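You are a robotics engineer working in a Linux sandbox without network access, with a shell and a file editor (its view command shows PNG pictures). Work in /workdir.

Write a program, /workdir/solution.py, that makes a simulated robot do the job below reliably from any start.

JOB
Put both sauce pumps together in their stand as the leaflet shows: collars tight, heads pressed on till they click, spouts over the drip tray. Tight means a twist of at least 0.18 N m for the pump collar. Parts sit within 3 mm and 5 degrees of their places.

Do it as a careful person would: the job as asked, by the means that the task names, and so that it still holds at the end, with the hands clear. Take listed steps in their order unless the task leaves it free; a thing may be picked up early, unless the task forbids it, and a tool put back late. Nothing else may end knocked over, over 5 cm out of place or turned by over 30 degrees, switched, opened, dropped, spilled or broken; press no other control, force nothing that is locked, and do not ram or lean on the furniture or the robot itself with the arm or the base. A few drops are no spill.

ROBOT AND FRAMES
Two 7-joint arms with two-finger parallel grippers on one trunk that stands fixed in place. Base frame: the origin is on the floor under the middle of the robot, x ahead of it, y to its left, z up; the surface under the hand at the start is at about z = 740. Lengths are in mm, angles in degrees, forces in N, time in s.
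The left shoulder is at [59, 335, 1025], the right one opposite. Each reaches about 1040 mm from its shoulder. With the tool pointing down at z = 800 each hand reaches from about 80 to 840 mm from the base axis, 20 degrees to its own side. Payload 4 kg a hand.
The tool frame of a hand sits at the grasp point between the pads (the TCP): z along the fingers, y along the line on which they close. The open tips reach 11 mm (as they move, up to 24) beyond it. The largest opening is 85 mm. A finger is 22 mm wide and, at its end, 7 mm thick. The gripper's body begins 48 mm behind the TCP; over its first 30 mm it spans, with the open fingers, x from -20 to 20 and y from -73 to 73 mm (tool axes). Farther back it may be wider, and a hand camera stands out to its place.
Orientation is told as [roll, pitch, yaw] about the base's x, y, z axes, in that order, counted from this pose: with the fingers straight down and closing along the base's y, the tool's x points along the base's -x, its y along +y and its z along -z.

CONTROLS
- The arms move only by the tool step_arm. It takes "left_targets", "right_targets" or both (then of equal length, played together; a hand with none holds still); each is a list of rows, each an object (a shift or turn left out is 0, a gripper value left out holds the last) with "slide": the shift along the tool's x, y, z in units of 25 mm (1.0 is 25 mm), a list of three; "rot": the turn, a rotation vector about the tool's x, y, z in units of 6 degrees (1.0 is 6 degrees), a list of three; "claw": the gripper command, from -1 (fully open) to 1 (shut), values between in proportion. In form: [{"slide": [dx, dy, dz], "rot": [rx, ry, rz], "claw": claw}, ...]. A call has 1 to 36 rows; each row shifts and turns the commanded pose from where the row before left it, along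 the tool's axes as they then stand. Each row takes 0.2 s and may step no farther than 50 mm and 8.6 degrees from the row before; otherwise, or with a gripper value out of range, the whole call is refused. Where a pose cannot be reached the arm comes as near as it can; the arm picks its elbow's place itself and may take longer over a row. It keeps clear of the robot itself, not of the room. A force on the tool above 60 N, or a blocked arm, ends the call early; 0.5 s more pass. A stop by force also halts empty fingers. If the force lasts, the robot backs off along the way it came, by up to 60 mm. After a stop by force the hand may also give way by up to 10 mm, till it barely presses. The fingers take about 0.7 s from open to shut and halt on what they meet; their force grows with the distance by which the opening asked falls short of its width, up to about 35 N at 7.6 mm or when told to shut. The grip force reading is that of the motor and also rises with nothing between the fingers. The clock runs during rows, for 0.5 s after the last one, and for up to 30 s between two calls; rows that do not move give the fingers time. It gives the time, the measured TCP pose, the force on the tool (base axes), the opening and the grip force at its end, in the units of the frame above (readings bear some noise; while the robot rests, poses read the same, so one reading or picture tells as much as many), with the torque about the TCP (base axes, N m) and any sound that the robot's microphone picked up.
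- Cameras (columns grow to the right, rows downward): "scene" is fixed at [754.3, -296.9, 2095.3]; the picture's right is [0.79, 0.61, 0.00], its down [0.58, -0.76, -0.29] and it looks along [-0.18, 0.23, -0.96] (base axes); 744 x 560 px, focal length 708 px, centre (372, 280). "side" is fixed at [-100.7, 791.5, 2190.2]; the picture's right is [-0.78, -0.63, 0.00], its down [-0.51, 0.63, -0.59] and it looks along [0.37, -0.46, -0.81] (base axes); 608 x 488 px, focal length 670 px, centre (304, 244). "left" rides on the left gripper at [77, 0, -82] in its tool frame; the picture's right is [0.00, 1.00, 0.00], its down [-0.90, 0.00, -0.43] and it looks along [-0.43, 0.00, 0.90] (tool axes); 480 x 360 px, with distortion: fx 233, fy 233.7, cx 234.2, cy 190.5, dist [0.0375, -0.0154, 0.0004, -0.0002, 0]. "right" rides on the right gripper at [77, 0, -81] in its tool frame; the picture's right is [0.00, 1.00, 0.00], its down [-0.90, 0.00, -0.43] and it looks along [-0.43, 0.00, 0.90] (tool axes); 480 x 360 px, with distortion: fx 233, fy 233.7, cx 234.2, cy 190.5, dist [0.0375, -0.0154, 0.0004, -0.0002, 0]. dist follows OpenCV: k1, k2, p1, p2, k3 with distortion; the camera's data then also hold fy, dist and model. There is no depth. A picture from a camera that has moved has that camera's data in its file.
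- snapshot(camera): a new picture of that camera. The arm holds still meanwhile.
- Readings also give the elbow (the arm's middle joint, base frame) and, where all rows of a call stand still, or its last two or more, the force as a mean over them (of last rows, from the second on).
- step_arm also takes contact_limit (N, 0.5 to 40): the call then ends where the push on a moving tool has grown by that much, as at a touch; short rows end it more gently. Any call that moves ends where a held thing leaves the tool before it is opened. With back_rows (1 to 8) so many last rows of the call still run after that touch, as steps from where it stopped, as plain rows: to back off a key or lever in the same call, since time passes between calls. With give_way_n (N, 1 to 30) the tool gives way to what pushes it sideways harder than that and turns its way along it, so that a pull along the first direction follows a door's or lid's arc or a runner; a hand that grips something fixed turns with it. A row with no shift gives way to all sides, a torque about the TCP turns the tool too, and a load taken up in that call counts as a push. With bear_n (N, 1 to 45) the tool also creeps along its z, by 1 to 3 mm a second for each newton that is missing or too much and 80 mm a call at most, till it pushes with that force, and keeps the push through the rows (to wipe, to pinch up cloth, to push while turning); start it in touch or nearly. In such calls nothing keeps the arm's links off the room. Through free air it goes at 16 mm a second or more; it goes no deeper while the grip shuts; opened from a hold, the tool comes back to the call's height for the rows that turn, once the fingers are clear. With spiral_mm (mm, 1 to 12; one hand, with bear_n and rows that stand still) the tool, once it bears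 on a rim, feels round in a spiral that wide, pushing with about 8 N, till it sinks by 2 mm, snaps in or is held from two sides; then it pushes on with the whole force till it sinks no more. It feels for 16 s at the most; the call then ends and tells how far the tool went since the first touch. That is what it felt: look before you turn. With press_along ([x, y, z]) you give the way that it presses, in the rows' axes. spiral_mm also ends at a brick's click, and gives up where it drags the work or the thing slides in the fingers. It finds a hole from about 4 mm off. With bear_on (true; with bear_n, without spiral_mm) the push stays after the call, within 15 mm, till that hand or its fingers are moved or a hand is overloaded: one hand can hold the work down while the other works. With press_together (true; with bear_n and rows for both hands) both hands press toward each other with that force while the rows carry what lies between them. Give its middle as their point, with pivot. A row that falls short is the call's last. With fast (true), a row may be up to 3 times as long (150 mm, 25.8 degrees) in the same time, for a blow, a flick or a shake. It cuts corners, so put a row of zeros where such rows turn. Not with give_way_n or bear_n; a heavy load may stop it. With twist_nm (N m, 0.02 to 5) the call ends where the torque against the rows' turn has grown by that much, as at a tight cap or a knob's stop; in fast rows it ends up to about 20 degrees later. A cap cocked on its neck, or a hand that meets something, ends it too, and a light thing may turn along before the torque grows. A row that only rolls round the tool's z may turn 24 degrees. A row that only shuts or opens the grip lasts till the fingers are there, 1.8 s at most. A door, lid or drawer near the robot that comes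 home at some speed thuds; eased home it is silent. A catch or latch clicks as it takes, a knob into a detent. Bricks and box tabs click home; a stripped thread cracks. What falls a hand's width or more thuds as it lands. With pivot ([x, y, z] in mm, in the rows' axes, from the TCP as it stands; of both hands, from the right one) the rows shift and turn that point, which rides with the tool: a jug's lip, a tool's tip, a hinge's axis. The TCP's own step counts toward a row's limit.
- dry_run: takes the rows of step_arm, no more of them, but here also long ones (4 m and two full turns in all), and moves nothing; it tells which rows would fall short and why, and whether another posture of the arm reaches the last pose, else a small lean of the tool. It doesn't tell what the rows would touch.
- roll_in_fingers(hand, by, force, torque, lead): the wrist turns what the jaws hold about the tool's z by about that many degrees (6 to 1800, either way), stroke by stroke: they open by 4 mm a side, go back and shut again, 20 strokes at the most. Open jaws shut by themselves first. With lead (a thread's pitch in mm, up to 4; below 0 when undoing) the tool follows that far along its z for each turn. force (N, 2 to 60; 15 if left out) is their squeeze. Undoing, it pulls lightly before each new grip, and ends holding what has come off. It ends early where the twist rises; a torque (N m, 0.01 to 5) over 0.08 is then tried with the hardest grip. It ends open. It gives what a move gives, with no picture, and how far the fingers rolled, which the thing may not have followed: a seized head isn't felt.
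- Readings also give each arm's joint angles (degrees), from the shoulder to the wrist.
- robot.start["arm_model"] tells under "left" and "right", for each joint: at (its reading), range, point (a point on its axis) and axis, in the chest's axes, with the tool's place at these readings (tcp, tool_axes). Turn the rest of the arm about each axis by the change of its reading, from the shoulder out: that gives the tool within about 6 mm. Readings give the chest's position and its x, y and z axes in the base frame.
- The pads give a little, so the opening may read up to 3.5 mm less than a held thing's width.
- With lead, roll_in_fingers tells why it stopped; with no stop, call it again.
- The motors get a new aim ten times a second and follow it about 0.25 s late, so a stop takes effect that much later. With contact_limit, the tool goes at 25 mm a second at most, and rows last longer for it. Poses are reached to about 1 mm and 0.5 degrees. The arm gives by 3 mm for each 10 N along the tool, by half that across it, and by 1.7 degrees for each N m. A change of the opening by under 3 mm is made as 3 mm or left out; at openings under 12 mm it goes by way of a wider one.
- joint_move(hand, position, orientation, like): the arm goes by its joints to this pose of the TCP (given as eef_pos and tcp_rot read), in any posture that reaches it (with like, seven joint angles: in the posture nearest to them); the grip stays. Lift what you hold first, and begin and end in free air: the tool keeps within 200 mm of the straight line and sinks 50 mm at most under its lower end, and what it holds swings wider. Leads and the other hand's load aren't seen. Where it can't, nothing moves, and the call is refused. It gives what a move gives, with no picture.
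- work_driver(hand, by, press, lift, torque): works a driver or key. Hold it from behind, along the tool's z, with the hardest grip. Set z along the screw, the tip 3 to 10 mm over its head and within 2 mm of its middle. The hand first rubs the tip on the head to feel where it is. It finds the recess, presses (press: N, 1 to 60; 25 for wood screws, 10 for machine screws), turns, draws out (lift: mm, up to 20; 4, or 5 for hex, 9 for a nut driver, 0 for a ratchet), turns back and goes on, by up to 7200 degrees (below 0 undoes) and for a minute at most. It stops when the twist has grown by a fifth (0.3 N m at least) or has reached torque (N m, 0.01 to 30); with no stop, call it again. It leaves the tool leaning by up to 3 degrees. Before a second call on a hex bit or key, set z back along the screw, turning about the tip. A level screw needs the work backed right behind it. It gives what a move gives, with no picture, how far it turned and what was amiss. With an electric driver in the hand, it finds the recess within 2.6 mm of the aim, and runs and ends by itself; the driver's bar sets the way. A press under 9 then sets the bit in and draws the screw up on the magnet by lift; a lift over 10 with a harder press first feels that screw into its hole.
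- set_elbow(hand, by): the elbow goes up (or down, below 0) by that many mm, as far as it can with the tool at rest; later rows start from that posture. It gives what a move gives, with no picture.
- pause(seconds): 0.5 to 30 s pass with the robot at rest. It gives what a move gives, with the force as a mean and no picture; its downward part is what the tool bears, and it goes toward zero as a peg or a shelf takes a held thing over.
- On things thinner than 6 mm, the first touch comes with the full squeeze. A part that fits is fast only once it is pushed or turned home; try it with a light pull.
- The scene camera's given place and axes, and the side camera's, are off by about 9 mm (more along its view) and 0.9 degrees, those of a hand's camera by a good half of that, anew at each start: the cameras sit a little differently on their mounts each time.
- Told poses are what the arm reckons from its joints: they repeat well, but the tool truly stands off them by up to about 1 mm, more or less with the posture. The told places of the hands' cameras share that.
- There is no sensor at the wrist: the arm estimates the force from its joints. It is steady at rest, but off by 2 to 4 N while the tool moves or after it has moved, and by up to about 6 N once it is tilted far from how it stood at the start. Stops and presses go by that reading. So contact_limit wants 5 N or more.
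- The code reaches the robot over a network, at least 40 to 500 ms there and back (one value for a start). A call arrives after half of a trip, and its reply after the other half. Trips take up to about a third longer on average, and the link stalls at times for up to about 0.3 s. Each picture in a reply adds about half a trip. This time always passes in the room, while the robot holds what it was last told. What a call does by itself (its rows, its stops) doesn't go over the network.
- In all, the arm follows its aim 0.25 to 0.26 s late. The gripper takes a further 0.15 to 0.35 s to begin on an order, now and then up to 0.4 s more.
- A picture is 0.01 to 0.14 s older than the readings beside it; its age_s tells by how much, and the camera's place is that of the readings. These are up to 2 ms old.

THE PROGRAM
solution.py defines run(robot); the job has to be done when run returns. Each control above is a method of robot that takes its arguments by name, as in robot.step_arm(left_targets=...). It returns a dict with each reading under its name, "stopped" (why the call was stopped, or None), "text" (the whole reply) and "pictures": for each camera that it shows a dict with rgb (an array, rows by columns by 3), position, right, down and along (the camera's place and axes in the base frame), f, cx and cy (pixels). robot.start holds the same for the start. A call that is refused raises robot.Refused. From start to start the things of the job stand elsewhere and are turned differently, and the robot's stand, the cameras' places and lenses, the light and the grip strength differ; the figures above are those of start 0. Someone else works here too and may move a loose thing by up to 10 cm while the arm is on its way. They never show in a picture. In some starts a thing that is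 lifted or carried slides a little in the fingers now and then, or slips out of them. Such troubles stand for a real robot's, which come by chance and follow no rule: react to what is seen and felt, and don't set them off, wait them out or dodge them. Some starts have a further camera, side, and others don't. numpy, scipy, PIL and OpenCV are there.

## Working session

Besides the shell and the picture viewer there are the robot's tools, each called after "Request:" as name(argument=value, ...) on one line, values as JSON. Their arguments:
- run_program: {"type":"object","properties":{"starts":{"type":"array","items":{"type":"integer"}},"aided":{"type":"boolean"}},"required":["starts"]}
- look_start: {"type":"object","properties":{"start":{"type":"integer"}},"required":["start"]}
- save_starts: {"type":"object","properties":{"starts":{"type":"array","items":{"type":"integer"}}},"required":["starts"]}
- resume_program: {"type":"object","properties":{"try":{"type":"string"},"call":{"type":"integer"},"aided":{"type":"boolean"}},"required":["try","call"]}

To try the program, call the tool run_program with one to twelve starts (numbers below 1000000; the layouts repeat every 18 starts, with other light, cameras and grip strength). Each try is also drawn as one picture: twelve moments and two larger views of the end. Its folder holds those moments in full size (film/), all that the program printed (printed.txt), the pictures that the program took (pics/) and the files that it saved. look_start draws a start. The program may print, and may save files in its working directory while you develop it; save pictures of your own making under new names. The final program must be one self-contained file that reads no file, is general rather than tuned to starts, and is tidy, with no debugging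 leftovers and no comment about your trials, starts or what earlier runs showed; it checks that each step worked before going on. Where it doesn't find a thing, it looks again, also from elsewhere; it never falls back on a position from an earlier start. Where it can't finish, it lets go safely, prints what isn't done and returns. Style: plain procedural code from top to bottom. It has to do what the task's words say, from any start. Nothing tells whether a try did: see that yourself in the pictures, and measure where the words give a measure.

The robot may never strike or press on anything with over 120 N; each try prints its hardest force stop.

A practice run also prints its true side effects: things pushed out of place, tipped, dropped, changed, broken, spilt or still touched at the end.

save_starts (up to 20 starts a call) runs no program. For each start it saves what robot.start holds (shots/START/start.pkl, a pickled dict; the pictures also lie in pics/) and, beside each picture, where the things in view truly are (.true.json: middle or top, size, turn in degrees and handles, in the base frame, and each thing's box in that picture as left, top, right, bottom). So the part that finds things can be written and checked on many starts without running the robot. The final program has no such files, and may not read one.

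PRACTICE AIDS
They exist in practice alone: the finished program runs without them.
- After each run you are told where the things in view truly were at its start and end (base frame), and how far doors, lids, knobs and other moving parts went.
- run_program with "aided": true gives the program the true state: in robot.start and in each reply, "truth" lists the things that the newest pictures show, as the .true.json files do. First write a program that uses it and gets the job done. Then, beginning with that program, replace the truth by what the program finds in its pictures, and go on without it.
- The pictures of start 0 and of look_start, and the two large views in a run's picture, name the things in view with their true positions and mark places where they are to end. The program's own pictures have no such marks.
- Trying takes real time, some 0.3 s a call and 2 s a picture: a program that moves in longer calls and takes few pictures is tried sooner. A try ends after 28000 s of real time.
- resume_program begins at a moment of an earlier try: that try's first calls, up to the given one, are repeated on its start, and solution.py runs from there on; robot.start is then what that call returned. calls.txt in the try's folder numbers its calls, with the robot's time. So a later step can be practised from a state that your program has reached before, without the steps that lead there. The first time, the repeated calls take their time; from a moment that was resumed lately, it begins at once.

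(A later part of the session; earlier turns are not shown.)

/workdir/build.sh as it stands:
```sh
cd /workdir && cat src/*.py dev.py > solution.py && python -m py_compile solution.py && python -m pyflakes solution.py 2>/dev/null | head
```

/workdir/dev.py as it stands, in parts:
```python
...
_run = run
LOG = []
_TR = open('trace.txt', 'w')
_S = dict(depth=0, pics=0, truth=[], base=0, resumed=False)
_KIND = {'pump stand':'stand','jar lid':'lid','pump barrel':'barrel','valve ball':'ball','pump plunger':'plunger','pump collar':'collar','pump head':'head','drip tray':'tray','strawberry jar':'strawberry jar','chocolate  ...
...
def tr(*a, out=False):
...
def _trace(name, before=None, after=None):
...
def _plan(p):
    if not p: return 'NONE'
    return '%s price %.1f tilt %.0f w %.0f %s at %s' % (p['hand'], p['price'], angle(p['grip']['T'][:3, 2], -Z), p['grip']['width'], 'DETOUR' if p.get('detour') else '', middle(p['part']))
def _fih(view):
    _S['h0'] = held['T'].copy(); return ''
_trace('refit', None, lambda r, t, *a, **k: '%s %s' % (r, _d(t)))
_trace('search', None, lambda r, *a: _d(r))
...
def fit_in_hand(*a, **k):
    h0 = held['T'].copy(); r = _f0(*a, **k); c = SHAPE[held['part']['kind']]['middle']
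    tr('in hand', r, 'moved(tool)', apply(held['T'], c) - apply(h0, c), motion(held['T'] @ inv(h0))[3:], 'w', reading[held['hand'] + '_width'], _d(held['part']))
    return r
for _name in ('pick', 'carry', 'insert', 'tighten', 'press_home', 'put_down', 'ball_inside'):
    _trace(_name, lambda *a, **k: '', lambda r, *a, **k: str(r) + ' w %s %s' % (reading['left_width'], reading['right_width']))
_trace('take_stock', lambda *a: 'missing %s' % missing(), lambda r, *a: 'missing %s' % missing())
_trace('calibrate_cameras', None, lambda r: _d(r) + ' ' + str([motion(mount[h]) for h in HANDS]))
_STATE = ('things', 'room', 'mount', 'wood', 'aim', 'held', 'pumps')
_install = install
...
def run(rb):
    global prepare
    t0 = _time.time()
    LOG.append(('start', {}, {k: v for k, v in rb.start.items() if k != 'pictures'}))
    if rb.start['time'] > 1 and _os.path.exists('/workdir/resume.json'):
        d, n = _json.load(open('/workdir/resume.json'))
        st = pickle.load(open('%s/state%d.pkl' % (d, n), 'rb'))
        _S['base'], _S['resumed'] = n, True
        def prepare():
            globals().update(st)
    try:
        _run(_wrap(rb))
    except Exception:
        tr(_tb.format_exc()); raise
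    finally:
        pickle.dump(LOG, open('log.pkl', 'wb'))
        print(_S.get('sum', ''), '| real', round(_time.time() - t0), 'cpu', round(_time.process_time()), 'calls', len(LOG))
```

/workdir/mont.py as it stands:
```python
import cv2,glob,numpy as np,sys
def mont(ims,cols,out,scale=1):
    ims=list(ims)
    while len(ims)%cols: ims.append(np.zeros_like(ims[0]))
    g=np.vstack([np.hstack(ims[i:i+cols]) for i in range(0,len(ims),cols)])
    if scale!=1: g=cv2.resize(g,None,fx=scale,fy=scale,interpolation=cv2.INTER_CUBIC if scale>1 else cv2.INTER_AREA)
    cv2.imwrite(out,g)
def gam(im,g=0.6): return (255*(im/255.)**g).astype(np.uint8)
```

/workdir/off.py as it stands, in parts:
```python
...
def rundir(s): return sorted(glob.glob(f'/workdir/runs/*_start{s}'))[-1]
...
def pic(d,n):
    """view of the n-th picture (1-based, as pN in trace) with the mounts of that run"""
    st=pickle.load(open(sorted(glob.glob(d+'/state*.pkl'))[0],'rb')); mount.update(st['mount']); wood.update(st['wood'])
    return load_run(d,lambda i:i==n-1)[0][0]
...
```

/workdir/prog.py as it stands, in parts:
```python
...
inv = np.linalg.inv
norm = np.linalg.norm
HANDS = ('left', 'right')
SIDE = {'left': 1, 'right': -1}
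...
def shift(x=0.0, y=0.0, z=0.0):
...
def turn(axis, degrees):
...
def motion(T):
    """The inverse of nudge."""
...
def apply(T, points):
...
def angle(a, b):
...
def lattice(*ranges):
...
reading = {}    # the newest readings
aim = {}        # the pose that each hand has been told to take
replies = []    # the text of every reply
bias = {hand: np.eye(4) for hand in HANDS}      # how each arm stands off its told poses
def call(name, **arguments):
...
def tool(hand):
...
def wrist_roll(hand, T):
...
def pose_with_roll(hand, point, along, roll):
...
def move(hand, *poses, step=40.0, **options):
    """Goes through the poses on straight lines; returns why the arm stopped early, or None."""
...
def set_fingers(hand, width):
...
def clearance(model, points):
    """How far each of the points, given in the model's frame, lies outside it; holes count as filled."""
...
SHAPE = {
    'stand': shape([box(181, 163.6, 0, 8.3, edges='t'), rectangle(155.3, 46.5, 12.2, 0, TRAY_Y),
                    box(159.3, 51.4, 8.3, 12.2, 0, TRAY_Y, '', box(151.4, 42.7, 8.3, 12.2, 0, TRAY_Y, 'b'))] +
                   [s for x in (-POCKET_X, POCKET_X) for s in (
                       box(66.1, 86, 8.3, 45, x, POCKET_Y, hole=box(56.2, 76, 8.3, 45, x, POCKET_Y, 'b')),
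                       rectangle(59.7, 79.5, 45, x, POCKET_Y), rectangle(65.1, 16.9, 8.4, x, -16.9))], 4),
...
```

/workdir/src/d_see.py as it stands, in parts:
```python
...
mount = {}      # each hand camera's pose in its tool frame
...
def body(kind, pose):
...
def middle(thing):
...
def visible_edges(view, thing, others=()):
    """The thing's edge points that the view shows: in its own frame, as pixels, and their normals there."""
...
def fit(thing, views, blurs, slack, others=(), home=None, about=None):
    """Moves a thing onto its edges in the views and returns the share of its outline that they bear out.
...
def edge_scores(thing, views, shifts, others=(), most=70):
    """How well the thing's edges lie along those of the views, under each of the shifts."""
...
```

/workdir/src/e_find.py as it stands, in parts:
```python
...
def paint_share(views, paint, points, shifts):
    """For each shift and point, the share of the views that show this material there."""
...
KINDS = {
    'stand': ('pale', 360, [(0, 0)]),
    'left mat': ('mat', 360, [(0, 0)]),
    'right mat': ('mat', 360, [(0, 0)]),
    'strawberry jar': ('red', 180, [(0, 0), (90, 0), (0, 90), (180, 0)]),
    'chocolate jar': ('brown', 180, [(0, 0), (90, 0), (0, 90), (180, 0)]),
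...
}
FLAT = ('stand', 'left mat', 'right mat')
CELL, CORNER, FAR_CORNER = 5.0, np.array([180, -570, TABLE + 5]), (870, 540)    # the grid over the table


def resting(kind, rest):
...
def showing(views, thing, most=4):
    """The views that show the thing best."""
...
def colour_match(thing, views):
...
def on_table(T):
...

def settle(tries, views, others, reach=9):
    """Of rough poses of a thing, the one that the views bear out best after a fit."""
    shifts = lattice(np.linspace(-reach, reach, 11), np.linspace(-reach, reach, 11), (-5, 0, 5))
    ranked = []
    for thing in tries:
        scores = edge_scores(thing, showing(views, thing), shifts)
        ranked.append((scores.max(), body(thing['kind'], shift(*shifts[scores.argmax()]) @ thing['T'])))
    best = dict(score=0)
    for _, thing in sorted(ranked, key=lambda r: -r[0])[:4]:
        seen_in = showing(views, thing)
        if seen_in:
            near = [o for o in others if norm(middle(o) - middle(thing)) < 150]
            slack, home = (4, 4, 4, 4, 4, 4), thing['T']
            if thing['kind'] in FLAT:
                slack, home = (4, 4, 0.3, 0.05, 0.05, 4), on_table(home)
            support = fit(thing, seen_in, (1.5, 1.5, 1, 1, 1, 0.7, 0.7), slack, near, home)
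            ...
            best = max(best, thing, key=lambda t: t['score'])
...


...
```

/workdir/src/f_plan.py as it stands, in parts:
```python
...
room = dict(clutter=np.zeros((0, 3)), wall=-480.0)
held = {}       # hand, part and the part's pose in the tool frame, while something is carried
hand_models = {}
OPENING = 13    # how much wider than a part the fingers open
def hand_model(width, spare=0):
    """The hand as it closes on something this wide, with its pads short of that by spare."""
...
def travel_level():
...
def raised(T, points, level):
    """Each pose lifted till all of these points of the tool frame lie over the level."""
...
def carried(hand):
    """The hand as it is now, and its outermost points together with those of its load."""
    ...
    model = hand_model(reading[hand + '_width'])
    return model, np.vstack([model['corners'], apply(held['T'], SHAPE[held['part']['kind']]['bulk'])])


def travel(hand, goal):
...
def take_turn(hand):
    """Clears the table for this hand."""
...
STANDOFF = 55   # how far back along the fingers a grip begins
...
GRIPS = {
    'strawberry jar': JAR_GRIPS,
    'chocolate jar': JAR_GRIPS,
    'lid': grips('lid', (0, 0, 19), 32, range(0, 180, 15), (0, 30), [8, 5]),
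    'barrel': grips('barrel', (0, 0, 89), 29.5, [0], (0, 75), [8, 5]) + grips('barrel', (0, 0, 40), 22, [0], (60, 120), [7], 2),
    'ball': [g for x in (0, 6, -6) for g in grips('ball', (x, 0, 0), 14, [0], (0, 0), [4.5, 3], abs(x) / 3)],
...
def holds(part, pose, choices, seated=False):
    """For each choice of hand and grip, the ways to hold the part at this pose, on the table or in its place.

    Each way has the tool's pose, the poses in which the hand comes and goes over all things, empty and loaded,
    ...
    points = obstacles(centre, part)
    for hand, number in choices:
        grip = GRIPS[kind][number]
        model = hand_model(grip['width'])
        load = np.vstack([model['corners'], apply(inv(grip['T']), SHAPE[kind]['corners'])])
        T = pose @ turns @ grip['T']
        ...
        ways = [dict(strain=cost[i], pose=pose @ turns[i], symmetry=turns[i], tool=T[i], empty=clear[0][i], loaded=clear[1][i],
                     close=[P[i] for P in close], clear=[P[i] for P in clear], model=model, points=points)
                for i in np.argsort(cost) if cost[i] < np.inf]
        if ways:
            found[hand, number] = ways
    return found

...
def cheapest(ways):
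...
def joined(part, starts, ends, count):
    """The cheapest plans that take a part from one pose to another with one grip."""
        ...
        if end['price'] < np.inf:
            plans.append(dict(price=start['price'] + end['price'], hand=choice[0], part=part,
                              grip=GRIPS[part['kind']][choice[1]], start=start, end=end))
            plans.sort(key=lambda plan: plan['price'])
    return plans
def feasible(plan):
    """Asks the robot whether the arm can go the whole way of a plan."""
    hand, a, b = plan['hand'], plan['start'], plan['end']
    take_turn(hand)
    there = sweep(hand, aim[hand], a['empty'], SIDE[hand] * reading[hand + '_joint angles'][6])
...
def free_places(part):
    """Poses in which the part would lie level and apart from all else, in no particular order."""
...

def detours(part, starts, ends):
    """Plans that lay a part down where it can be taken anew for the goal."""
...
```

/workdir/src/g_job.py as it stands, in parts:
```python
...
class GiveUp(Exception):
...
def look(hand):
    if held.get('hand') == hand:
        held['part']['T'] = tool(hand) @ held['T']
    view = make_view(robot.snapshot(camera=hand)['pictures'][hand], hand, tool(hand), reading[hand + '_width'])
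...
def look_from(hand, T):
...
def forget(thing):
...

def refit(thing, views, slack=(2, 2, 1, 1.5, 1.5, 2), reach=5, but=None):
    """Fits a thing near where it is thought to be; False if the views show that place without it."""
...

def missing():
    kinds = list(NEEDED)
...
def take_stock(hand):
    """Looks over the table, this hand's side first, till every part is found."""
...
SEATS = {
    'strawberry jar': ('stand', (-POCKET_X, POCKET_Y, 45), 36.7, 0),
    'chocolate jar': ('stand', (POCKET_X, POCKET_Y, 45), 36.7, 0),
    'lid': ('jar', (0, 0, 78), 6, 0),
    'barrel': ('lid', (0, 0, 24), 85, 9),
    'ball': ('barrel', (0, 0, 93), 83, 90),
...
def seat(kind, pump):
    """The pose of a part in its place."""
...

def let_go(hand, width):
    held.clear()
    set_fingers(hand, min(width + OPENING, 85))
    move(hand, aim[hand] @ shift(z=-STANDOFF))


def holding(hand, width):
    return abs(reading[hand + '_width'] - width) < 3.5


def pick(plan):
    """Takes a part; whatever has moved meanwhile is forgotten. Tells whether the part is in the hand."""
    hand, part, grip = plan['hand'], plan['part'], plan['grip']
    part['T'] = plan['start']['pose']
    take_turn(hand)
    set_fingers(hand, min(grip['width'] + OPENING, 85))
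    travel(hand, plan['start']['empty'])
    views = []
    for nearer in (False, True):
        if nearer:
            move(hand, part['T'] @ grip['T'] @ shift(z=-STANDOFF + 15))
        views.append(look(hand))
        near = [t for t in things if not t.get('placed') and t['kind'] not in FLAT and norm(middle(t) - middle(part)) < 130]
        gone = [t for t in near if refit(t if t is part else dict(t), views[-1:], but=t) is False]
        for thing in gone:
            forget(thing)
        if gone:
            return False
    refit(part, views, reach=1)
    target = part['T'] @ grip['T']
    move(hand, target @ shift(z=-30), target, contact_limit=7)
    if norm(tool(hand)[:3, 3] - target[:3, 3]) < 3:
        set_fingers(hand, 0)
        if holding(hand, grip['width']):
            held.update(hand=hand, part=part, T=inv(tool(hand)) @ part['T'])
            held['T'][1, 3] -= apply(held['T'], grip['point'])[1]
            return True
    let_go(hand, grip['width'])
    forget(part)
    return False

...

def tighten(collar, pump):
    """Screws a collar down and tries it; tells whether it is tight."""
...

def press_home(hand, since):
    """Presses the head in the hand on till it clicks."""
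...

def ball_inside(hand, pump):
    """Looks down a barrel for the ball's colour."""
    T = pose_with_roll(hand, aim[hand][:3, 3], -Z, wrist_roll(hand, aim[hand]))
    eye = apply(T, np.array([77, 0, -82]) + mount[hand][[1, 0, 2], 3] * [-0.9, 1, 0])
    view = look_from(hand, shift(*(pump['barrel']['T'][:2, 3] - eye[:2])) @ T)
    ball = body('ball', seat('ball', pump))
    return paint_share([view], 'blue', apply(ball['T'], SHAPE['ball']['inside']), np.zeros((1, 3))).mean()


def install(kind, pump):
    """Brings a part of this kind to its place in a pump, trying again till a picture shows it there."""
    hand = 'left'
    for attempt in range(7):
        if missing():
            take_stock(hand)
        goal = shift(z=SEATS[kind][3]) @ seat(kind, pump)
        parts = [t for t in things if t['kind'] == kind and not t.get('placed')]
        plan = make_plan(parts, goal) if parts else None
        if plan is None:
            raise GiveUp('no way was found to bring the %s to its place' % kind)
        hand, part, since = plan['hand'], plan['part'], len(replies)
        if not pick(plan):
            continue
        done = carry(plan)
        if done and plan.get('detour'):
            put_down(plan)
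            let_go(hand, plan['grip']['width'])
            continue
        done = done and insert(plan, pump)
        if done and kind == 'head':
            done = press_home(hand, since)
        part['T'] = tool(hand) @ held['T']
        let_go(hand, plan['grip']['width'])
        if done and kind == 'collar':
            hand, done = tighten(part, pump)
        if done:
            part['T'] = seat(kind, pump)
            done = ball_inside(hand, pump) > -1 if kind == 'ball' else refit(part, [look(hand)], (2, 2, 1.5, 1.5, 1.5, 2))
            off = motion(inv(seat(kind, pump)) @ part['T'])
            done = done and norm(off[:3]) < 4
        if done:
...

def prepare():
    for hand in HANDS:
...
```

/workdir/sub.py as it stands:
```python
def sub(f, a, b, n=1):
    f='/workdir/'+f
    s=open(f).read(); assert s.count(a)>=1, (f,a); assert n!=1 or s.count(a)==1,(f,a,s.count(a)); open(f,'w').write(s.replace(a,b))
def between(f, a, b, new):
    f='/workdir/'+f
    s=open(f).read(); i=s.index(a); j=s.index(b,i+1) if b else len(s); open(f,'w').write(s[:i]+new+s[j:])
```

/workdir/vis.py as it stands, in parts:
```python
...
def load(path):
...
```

```bash
cd /workdir
for d in runs/015_start* runs/014_start*; do echo $d; grep -B3 -A1 "left the tool" $d/trace.txt | cut -c1-220; done 2>/dev/null | head -70
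```

```text
runs/015_start100
runs/015_start101
runs/015_start102
runs/015_start103
 140 p45   303.7   < refit True barrel [ 520.5 -328.6  797.3] yaw 180 tilt 0.5 sc 0.88 | err [ 0.5 -0.6  1.3] tyaw -128.0 ttilt 0 
 142 p45   308.9 < pick True w 45.1 30.0 
 142 p45   308.9 > carry 
 144 p45   310.6   ! step_arm right {} stopped in row 3 (right hand): the held thing left the tool; the commanded pose is now the [] [521.0, -328.4, 963.9] F [1.2, -0.3, -0.7] w 0.0
 144 p45   312.0 < carry False w 45.1 0.0 
runs/015_start104
runs/015_start105
runs/015_start106
 120 p40   254.2   < refit True lid [ 584.5 -291.1  760.9] yaw -176 tilt 1.3 sc 0.98 | err [ 0.5  0.9 -1.1] tyaw 4.0 ttilt 0 
 122 p40   259.0 < pick True w 45.2 30.7 
 122 p40   259.0 > carry 
 124 p40   260.4   ! step_arm right {} stopped in row 7 (right hand): the held thing left the tool; the commanded pose is now the ['heard: thud'] [572.5, -254.3, 907.7] F [-2.7, 0.9, 0.8] w 0.0
 125 p40   262.5   ! set_elbow right {'by': np.float64(18.43098782475454)} None [] [572.6, -254.7, 907.8] F [-2.4, 1.4, 0.1] w 0.0
runs/015_start107
runs/015_start109
 114 p38   258.2   < refit True lid [ 520.  -239.   761.7] yaw 176 tilt 1.1 sc 0.86 | err [-3.  -0.  -0.3] tyaw -4.0 ttilt 0 
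 116 p38   262.4 < pick True w 67.2 32.0 
 116 p38   262.4 > carry 
 118 p38   263.6   ! step_arm right {} stopped in row 7 (right hand): the held thing left the tool; the commanded pose is now the ['heard: thud'] [510.7, -112.1, 909.8] F [0.1, -2.8, 2.7] w 0.0
 118 p38   265.5 < carry False w 67.2 0.0 
--
 267 p80   567.6   < refit True barrel [ 434.  -101.8  761.1] yaw 70 tilt 81.2 sc 0.80 | err [ 1.   1.2 -1.9] tyaw 163.0 ttilt 87 
 269 p80   571.8 < pick True w 30.0 42.8 
 269 p80   571.8 > carry 
 270 p80   571.8   ! step_arm left {} stopped in row 3 (left hand): the held thing left the tool; the commanded pose is now the  [] [448.1, -60.1, 813.5] F [-0.8, -1.2, -0.7] w 0.0
 270 p80   573.0 < carry False w 0.0 42.8 
runs/014_start3
runs/014_start8
```

```bash
cd /workdir && python - <<'EOF'
from sub import *
f='src/f_plan.py'
sub(f,'''    """For each choice of hand and grip, the ways to hold the part at this pose, on the table or in its place.
''','''    """For each of the numbered grips, the ways to hold the part at this pose, on the table or in its place.
''')
sub(f,'''    for hand, number in choices:
        grip = GRIPS[kind][number]
        model = hand_model(grip['width'])
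''','''    for number, grip in choices.items():
        hand, model = grip['hand'], hand_model(grip['width'])
''')
sub(f,"close=[P[i] for P in close], clear=[P[i] for P in clear], model=model, points=points)","close=[P[i] for P in close], clear=[P[i] for P in clear], model=model, points=points, grip=grip)")
sub(f,"found[hand, number] = ways","found[number] = ways")
sub(f,'''            plans.append(dict(price=start['price'] + end['price'], hand=choice[0], part=part,
                              grip=GRIPS[part['kind']][choice[1]], start=start, end=end))
''','''            plans.append(dict(price=start['price'] + end['price'], part=part, start=start, end=end))
''')
sub(f,"    hand, a, b = plan['hand'], plan['start'], plan['end']\n","    a, b = plan['start'], plan['end']\n    hand = a['grip']['hand']\n")
between(f,"def detours(",None,'''def usable(options):
    """The grips that have a free way."""
    return {number: ways[0]['grip'] for number, ways in options.items() if cheapest(ways)['price'] < np.inf}


def detours(part, starts, ends):
    """Plans that lay a part down where it can be taken anew for the goal."""
    takes, gives = usable(starts), usable(ends)
    plans = []
    for pose in itertools.islice(free_places(part), 400 * bool(takes and gives)):
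        second = joined(part, holds(part, pose, gives), ends, 1)
        first = joined(part, starts, holds(part, pose, takes), 1) if second else []
        plans += [dict(plan, price=plan['price'] + second[0]['price'], detour=True) for plan in first[:1]]
        if len(plans) > 20:
            break
    return plans


def make_plan(parts, goal):
    """The best way to bring one of the parts to the goal, or else to where it can be taken anew for that."""
    choices = dict(enumerate(dict(grip, hand=hand) for hand in HANDS for grip in GRIPS[parts[0]['kind']]))
    options = [(part, holds(part, part['T'], {n: g for n, g in choices.items() if SIDE[g['hand']] * middle(part)[1] > -110}),
                holds(part, goal, choices, True)) for part in parts]
    for planner in (lambda *option: joined(*option, 8), detours):
        for plan in sorted([plan for option in options for plan in planner(*option)], key=lambda plan: plan['price']):
            if feasible(plan):
                return plan
    return None
''')
EOF
cat > t25.py <<'EOF'
from off import *
d=rundir(104); print(open(d+'/trace.txt').read()[-900:])
f=sorted(glob.glob(d+'/state*.pkl'),key=lambda f:int(f.split('state')[1][:-4]))[-1]; st=pickle.load(open(f,'rb'))
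for k in ('things','pumps'): getattr(P,k)[:]=st[k]
room.update(st['room']); print(room['wall'])
j=[t for t in things if t['kind']=='chocolate jar'][0]; print(j['T'])
EOF
python t25.py; grep -i -A12 "at its end\|true" runs/015_start104/printed.txt | head -30; ls runs/015_start104
```

```text
.63 | err [-0.8  0.7 -0.4] tyaw -90.0 ttilt 0 
 135 p51   311.4   < refit True barrel [ 752.9 -310.5  753.3] yaw 92 tilt 87.7 sc 0.80 | err [ 0.9 -0.5  0.3] tyaw 94.0 ttilt 87 
 135 p51   311.4   < refit True plunger [533.6 252.9 800.2] yaw -6 tilt 0.4 sc 0.56 | err [ 0.6 -0.1 -0.8] tyaw -166.0 ttilt 0 
 135 p51   311.4   < refit True ball [ 520.9 -335.5  755.6] yaw 1 tilt 0.2 sc 0.92 | err [ 1.9 -1.5 -1.4] tyaw 100.0 ttilt 0 
 135 p51   311.4   < refit None ball [578.6 383.6 745.7] yaw 0 tilt 0.2 sc 0.81 | err [-0.4  1.6 -1.3] tyaw 21.0 ttilt 0 
 135 p51   311.4   < refit True plunger [ 540.6 -235.3  800.6] yaw -6 tilt 0.2 sc 0.60 | err [ 2.6 -1.3 -0.4] tyaw -125.0 ttilt 0 
 135 p51   311.4   < search chocolate jar [ 770.2 -411.1  779.6] yaw 88 tilt 178.7 sc 0.81 | err [ 3.2 -1.1  0.6] tyaw -92.0 ttilt 0 
 135 p51   311.4 < take_stock missing [] cpu 3
 135 p51   311.4 < make_plan NONE 

-491.0
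[[   0.03   -1.     -0.01  688.98]
 [   1.      0.03    0.   -383.58]
 [  -0.     -0.01    1.    737.5 ]
 [   0.      0.      0.      1.  ]]
calls.txt
film
film.png
log.pkl
pics
printed.txt
solution.py
state107.pkl
state89.pkl
trace.txt
```

```bash
cd /workdir && python - <<'EOF'
from sub import *
f='src/e_find.py'
sub(f,'''def settle(''','''def levelled(thing, others):
    """The pose in which a thing would stand flat on the table or on a mat, if it nearly does."""
    level = on_table(thing['T'])
    if any(clearance(SHAPE[o['kind']], apply(inv(o['T']), level[None, :3, 3] + 5 * Z)) < 0 for o in others if 'mat' in o['kind']):
        level = shift(z=10) @ level
    return level if angle(thing['T'][:3, 2], Z) < 5 and abs(thing['T'][2, 3] - level[2, 3]) < 4 else None


def settle(''')
f='src/g_job.py'
between(f,"def refit(","def missing(",'''def refit(thing, views, reach=5, but=None):
    """Fits a thing near where it is thought to be. False if the views show that place without it, None if they hide it."""
    views = showing(views, thing)
    near = [t for t in things if t is not thing and t is not but and norm(middle(t) - middle(thing)) < 260]
    seen = sum(len(visible_edges(v, thing, near)[0]) for v in views)
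    if seen < 12 or seen < 0.3 * sum(len(visible_edges(v, thing)[0]) for v in views) and not thing.get('placed'):
        return None
    shifts = lattice(np.linspace(-reach, reach, 11), np.linspace(-reach, reach, 11), [0])
    scores = edge_scores(thing, views, shifts, near) - 0.05 * norm(shifts, axis=1) / reach
    found = body(thing['kind'], shift(*shifts[scores.argmax()]) @ thing['T'])
    support = fit(found, views, BLURS, FLUSH if thing.get('placed') else (2, 2, 1.5, 2, 2, 2), near, thing['T'])
    level = None if thing.get('placed') else levelled(found, things)
    if level is not None:
        standing = body(thing['kind'], level)
        support, found = max((fit(standing, views, BLURS, FLUSH, near) + 0.03, standing), (support, found), key=lambda f: f[0])
    thing['score'] = support + 0.3 * colour_match(found, views)
    if thing['score'] <= 0.45:
        return False
    thing['T'] = found['T']
    return True


''')
sub('src/e_find.py',"FLAT = ('stand', 'left mat', 'right mat')\n","FLAT = ('stand', 'left mat', 'right mat')\nBLURS = (1.5, 1.5, 1, 1, 0.7, 0.7)\nFLUSH = (2, 2, 0.05, 0.02, 0.02, 2)     # the slack of a thing whose height is known and that stands straight\n")
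between(f,"def let_go(","def tighten(",'''def let_go(hand, width):
    held.clear()
    set_fingers(hand, min(width + OPENING, 85))
    move(hand, aim[hand] @ shift(z=-STANDOFF))


def holding():
    return abs(reading[held['hand'] + '_width'] - held['width']) < 3.5


def grasp(part, grip):
    """Goes onto a part along the fingers and shuts them; tells whether it is in the hand."""
    hand, target = grip['hand'], part['T'] @ grip['T']
    move(hand, target @ shift(z=-30), target, contact_limit=7)
    if norm(tool(hand)[:3, 3] - target[:3, 3]) < 3 and abs(set_fingers(hand, 0) - grip['width']) < 3.5:
        held.update(grip, part=part, sits=inv(tool(hand)) @ part['T'])
        held['sits'][1, 3] -= apply(held['sits'], grip['point'])[1]
        return True
    set_fingers(hand, min(grip['width'] + OPENING, 85))
    move(hand, aim[hand] @ shift(z=-STANDOFF))
    return False


def pick(part, way):
    """Takes a part after two last looks; whatever has moved meanwhile is forgotten. Tells whether it is in the hand."""
    grip = way['grip']
    hand, part['T'] = grip['hand'], way['pose']
    take_turn(hand)
    set_fingers(hand, min(grip['width'] + OPENING, 85))
    travel(hand, way['empty'])
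    views = []
    for nearer in (False, True):
        if nearer:
            move(hand, part['T'] @ grip['T'] @ shift(z=-STANDOFF + 15))
        views.append(look(hand))
        near = [t for t in things if not t.get('placed') and t['kind'] not in FLAT and norm(middle(t) - middle(part)) < 130]
        gone = [t for t in near if refit(t if t is part else dict(t), views[-1:], but=t) is False]
        for thing in gone:
            forget(thing)
        if gone:
            return False
    refit(part, views, reach=1)
    if not grasp(part, grip):
        forget(part)
        return False
    move(hand, shift(z=30) @ aim[hand], step=15)
    return True


def fit_in_hand(view):
    """Measures how the part sits in the fingers, trying first that it hasn't slid."""
    part, T = held['part'], view['tool']
    touch = T @ shift(*apply(held['sits'], held['point']))
    shifts = lattice(np.arange(-8, 8.1), [0], np.arange(-8, 13))
    slid = []
    for tilt in (0, -4, 4, -8, 8, -14, 14, -22, 22, -32, 32) if part['kind'] != 'ball' else (0,):
        swung = body(part['kind'], touch @ turn(Y, tilt) @ inv(touch) @ T @ held['sits'])
        scores = edge_scores(swung, [view], shifts @ T[:3, :3].T, most=120) - 0.012 * norm(shifts, axis=1) - 0.004 * abs(tilt)
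        slid.append((scores.max(), shift(*T[:3, :3] @ shifts[scores.argmax()]) @ swung['T']))
    tries = [(T @ held['sits'], (0.6, 0.3, 0.3, 0.5, 1, 2), 0)]
    tries += [(pose, (1, 0.3, 1, 0.5, 2, 2), 0.08) for _, pose in sorted(slid, key=lambda s: -s[0])[:3]]
    best = dict(score=0.25)
    for pose, slack, doubt in tries:
        found = body(part['kind'], pose)
        found['score'] = fit(found, [view], (2, 2, 1.5, 1.5, 1, 1, 1), slack, about=touch) - doubt
        best = max(best, found, key=lambda t: t['score'])
    part['score'] = best['score']
    if 'T' in best:
        part['T'], held['sits'] = best['T'], inv(T) @ best['T']


def way_from_here(pose, seated=False):
    """The cheapest way to bring the part to a pose with the grip that the hand now has on it."""
    grip = dict(held, T=inv(held['sits']))
    return cheapest(holds(held['part'], pose, {0: grip}, seated).get(0, []))


def put_down(way=None):
    """Lays the part in the hand down, on any free place unless a way is given, and lets go."""
    hand, part = held['hand'], held['part']
    if not way:
        places = itertools.islice(free_places(part), 60)
        way = min([way_from_here(pose) for pose in places] + [dict(price=np.inf)], key=lambda way: way['price'])
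    if way['price'] < np.inf and holding():
        travel(hand, way['loaded'])
    if way['price'] < np.inf and holding():
        fit_in_hand(look(hand))
        T = way['pose'] @ inv(held['sits'])
        move(hand, shift(z=20) @ T)
        move(hand, shift(z=-2) @ T, contact_limit=6)
    part['T'] = way['pose'] if way['price'] < np.inf and holding() else None
    let_go(hand, held['width'])
    if part['T'] is None:
        forget(part)


def press(hand, **options):
    call('step_arm', **{hand + '_targets': [{}] * 8}, press_along=(-tool(hand)[2, :3]).tolist(), **options)
    aim[hand] = tool(hand)


def clicked(since):
    return any('snap' in text or 'click' in text for text in replies[since:])


def insert(way, pump):
    """Sets the part in the hand into its place; tells whether it got there."""
    hand, kind = held['hand'], held['part']['kind']
    into, _, depth, early = SEATS[kind]
    over, since = max(depth + 7, early + 5), len(replies)

    def tool_at(height):
        return shift(z=height) @ seat(kind, pump) @ way['symmetry'] @ inv(held['sits'])

    def measure():
        views.append(look(hand))
        fit_in_hand(views[-1])
        if kind == 'collar':
            refit(pump['lid'], views, 3)
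        return refit(pump[into], views, 3) is not False

    def arrived():
        return holding() and tool(hand)[2, 3] - tool_at(early)[2, 3] < 2.2

    views = []
    travel(hand, way['loaded'])
    if not (holding() and measure()):
        return False
    if angle(tool_at(0)[:3, 2], way['tool'][:3, 2]) > 8:
        way = way_from_here(shift(z=early) @ seat(kind, pump), True)
        return way['price'] < np.inf and insert(way, pump)
    move(hand, shift(*-45 * seat(kind, pump)[:3, 1]) @ tool_at(over + 6) if kind == 'tray' else
         raised(tool_at(0), carried(hand)[1], travel_level()))
    for attempt in range(4):
        if holding():
            move(hand, tool_at(over))
        if not (holding() and measure()):
            return False
        path = [tool_at(over - 2), tool_at(early - 2 * (kind not in ('ball', 'barrel')))]
        if kind == 'collar':
            aside = shift(*(pump['lid']['T'][:2, 3] - seat(kind, pump)[:2, 3]))
            path = [path[0], tool_at(24), aside @ tool_at(20), aside @ path[1]]
        move(hand, *path, step=10, contact_limit=6)
        if attempt and holding() and not arrived():
            press(hand, bear_n=10, spiral_mm=4)
        for force in (18, 24, 30) if kind == 'head' else ():
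            if arrived() and not clicked(since):
                press(hand, bear_n=force)
        if holding() and clicked(since) if kind == 'head' else arrived():
            return True
    move(hand, tool_at(over))
    if kind == 'tray':
        move(hand, shift(*-45 * seat(kind, pump)[:3, 1]) @ tool_at(over + 6))
    return False


''')
between(f,"def press_home(","def prepare(",'''def ball_inside(hand, pump):
    """Looks down a barrel for the ball's colour."""
    T = pose_with_roll(hand, aim[hand][:3, 3], -Z, wrist_roll(hand, aim[hand]))
    view = look_from(hand, shift(*pump['barrel']['T'][:2, 3] - (T @ mount[hand])[:2, 3]) @ T)
    ball = body('ball', seat('ball', pump))
    return paint_share([view], 'blue', apply(ball['T'], SHAPE['ball']['inside']), np.zeros((1, 3))).mean()


def in_place(hand, part, pump):
    """Looks whether a part sits in its place, from another side too if it seems not to."""
    kind, views = part['kind'], [look(hand)]
    if kind == 'ball':
        part.update(T=seat(kind, pump), placed=True)
        return ball_inside(hand, pump) > -1
    for roll in (None, -70, 70):
        if roll:
            views.append(look_from(hand, pose_with_roll(hand, seat(kind, pump)[:3, 3], -Z, roll) @ shift(-20)))
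        part.update(T=seat(kind, pump), placed=True)
        loose = dict(part, placed=False)
        found = refit(part, views, 3)
        refit(loose, views, but=part)
        off = motion(inv(seat(kind, pump)) @ part['T'])
        if found and loose['score'] < part['score'] + 0.1 and norm(off[:3]) < 3 and (abs(off[5]) < 4 or not KINDS[kind][1]):
            return True
    return False


def install(kind, pump):
    """Brings a part of this kind to its place in a pump, trying again till a picture shows it there."""
    hand = 'left'
    for attempt in range(8):
        if missing():
            take_stock(hand)
        parts = [t for t in things if t['kind'] == kind and not t.get('placed')]
        plan = make_plan(parts, shift(z=SEATS[kind][3]) @ seat(kind, pump)) if parts else None
        if plan is None:
            raise GiveUp('no way was found to bring the %s to its place' % kind)
        hand, part = plan['start']['grip']['hand'], plan['part']
        if not pick(part, plan['start']):
            continue
        if plan.get('detour'):
            put_down(plan['end'])
        elif not (holding() and insert(plan['end'], pump)):
            put_down()
        else:
            part['T'] = tool(hand) @ held['sits']
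            let_go(hand, held['width'])
            hand, tight = tighten(part, pump) if kind == 'collar' else (hand, True)
            if tight and in_place(hand, part, pump):
                pump[kind.split()[-1]] = part
                return
            forget(part)
    raise GiveUp('the %s would not go into its place' % kind)


''')
sub(f,"held['part']['T'] = tool(hand) @ held['T']","held['part']['T'] = tool(hand) @ held['sits']")
sub('src/f_plan.py',"apply(held['T'], SHAPE","apply(held['sits'], SHAPE")
sub('src/f_plan.py',"held = {}       # hand, part and the part's pose in the tool frame, while something is carried","held = {}       # while something is carried: the grip, the part and how it sits in the tool frame")
sub('dev.py',"return '%s price %.1f tilt %.0f w %.0f %s at %s' % (p['hand'], p['price'], angle(p['grip']['T'][:3, 2], -Z), p['grip']['width'],","g = p['start']['grip']\n    return '%s price %.1f tilt %.0f w %.0f %s at %s' % (g['hand'], p['price'], angle(g['T'][:3, 2], -Z), g['width'],")
between('dev.py',"def _fih","_trace('refit'","")
sub('dev.py',"held['T']","held['sits']",0)
sub('dev.py',"    tr('in hand', r,","    INHAND.append((_S['pics'], held['part']['kind'], h0, held['point'], held['sits'].copy()))\n    tr('in hand',")
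sub('dev.py',"LOG = []\n","LOG = []\nINHAND = []\n")
sub('dev.py',"('pick', 'carry', 'insert', 'tighten', 'press_home', 'put_down', 'ball_inside')","('pick', 'insert', 'tighten', 'put_down', 'ball_inside', 'in_place')")
sub('dev.py',"str([motion(mount[h]) for h in HANDS])","str([mount[h][:3, 3] for h in HANDS] + [bias[h][:3, 3] for h in HANDS])")
sub('dev.py',"'mount', 'wood'","'mount', 'bias', 'wood'")
sub('dev.py',"        pickle.dump(LOG, open('log.pkl', 'wb'))\n","        pickle.dump(LOG, open('log.pkl', 'wb')); pickle.dump(INHAND, open('inhand.pkl', 'wb'))\n")
sub('off.py',"mount.update(st['mount']); wood","mount.update(st['mount']); bias.update(st['bias']); wood")
EOF
./build.sh; sed -n '/^def tighten/,/^def ball/p' src/g_job.py
```

```text
def tighten(collar, pump):
    """Screws a collar down and tries it; tells whether it is tight."""
    axis = apply(pump['lid']['T'], 24 * Z)
    point = np.r_[axis[:2], collar['T'][2, 3] + 8 + fingertip(42)]
    choices = [(strain(hand, T) + norm(T - aim[hand]) / 100 + 2 * norm(T[:3, :3] - aim[hand][:3, :3]), hand, T) for hand in HANDS
               for T in (pose_with_roll(hand, point, -Z, roll) for roll in range(-60, 61, 15))]
    _, hand, T = min(choices, key=lambda c: c[0])
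    take_turn(hand)
    set_fingers(hand, 42 + OPENING)
    travel(hand, shift(z=35) @ T)
    move(hand, T, contact_limit=7)
    for _ in range(3):
        call('roll_in_fingers', hand=hand, by=900, force=15, torque=0.3, lead=3)
        aim[hand] = tool(hand)
        if 'rose' in reading['text']:
            break
    set_fingers(hand, 0)
    slack = reading[hand + '_torque'][2]
    for _ in range(4):
        call('step_arm', **{hand + '_targets': [{'rot': [0, 0, 0.25]}] * 2 + [{}]})
        twist = reading[hand + '_torque'][2] - slack
        if twist > 0.33:
            break
    aim[hand] = tool(hand)
    let_go(hand, 42)
    return hand, twist > 0.33


def ball_inside(hand, pump):
```

```bash
cd /workdir && python - <<'EOF'
from sub import *
f='src/g_job.py'
sub(f,"    return abs(reading[held['hand'] + '_width'] - held['width']) < 3.5\n","    return reading[held['hand'] + '_width'] > 5\n")
sub(f,'''    move(hand, shift(*-45 * seat(kind, pump)[:3, 1]) @ tool_at(over + 6) if kind == 'tray' else
         raised(tool_at(0), carried(hand)[1], travel_level()))
    for attempt in range(4):
        if holding():
            move(hand, tool_at(over))
        if not (holding() and measure()):
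            return False
''','''    entry = raised(tool_at(0), carried(hand)[1], travel_level())
    if kind == 'tray':
        entry = shift(*-45 * seat(kind, pump)[:3, 1]) @ tool_at(over + 6)
    move(hand, entry)
    for attempt in range(4):
        if holding():
            move(hand, tool_at(over))
        if not (holding() and measure()):
            break
''')
sub(f,'''    move(hand, tool_at(over))
    if kind == 'tray':
        move(hand, shift(*-45 * seat(kind, pump)[:3, 1]) @ tool_at(over + 6))
    return False
''','''    if holding():
        move(hand, tool_at(over), entry)
    return False
''')
EOF
./build.sh
```

```text
(no output)
```

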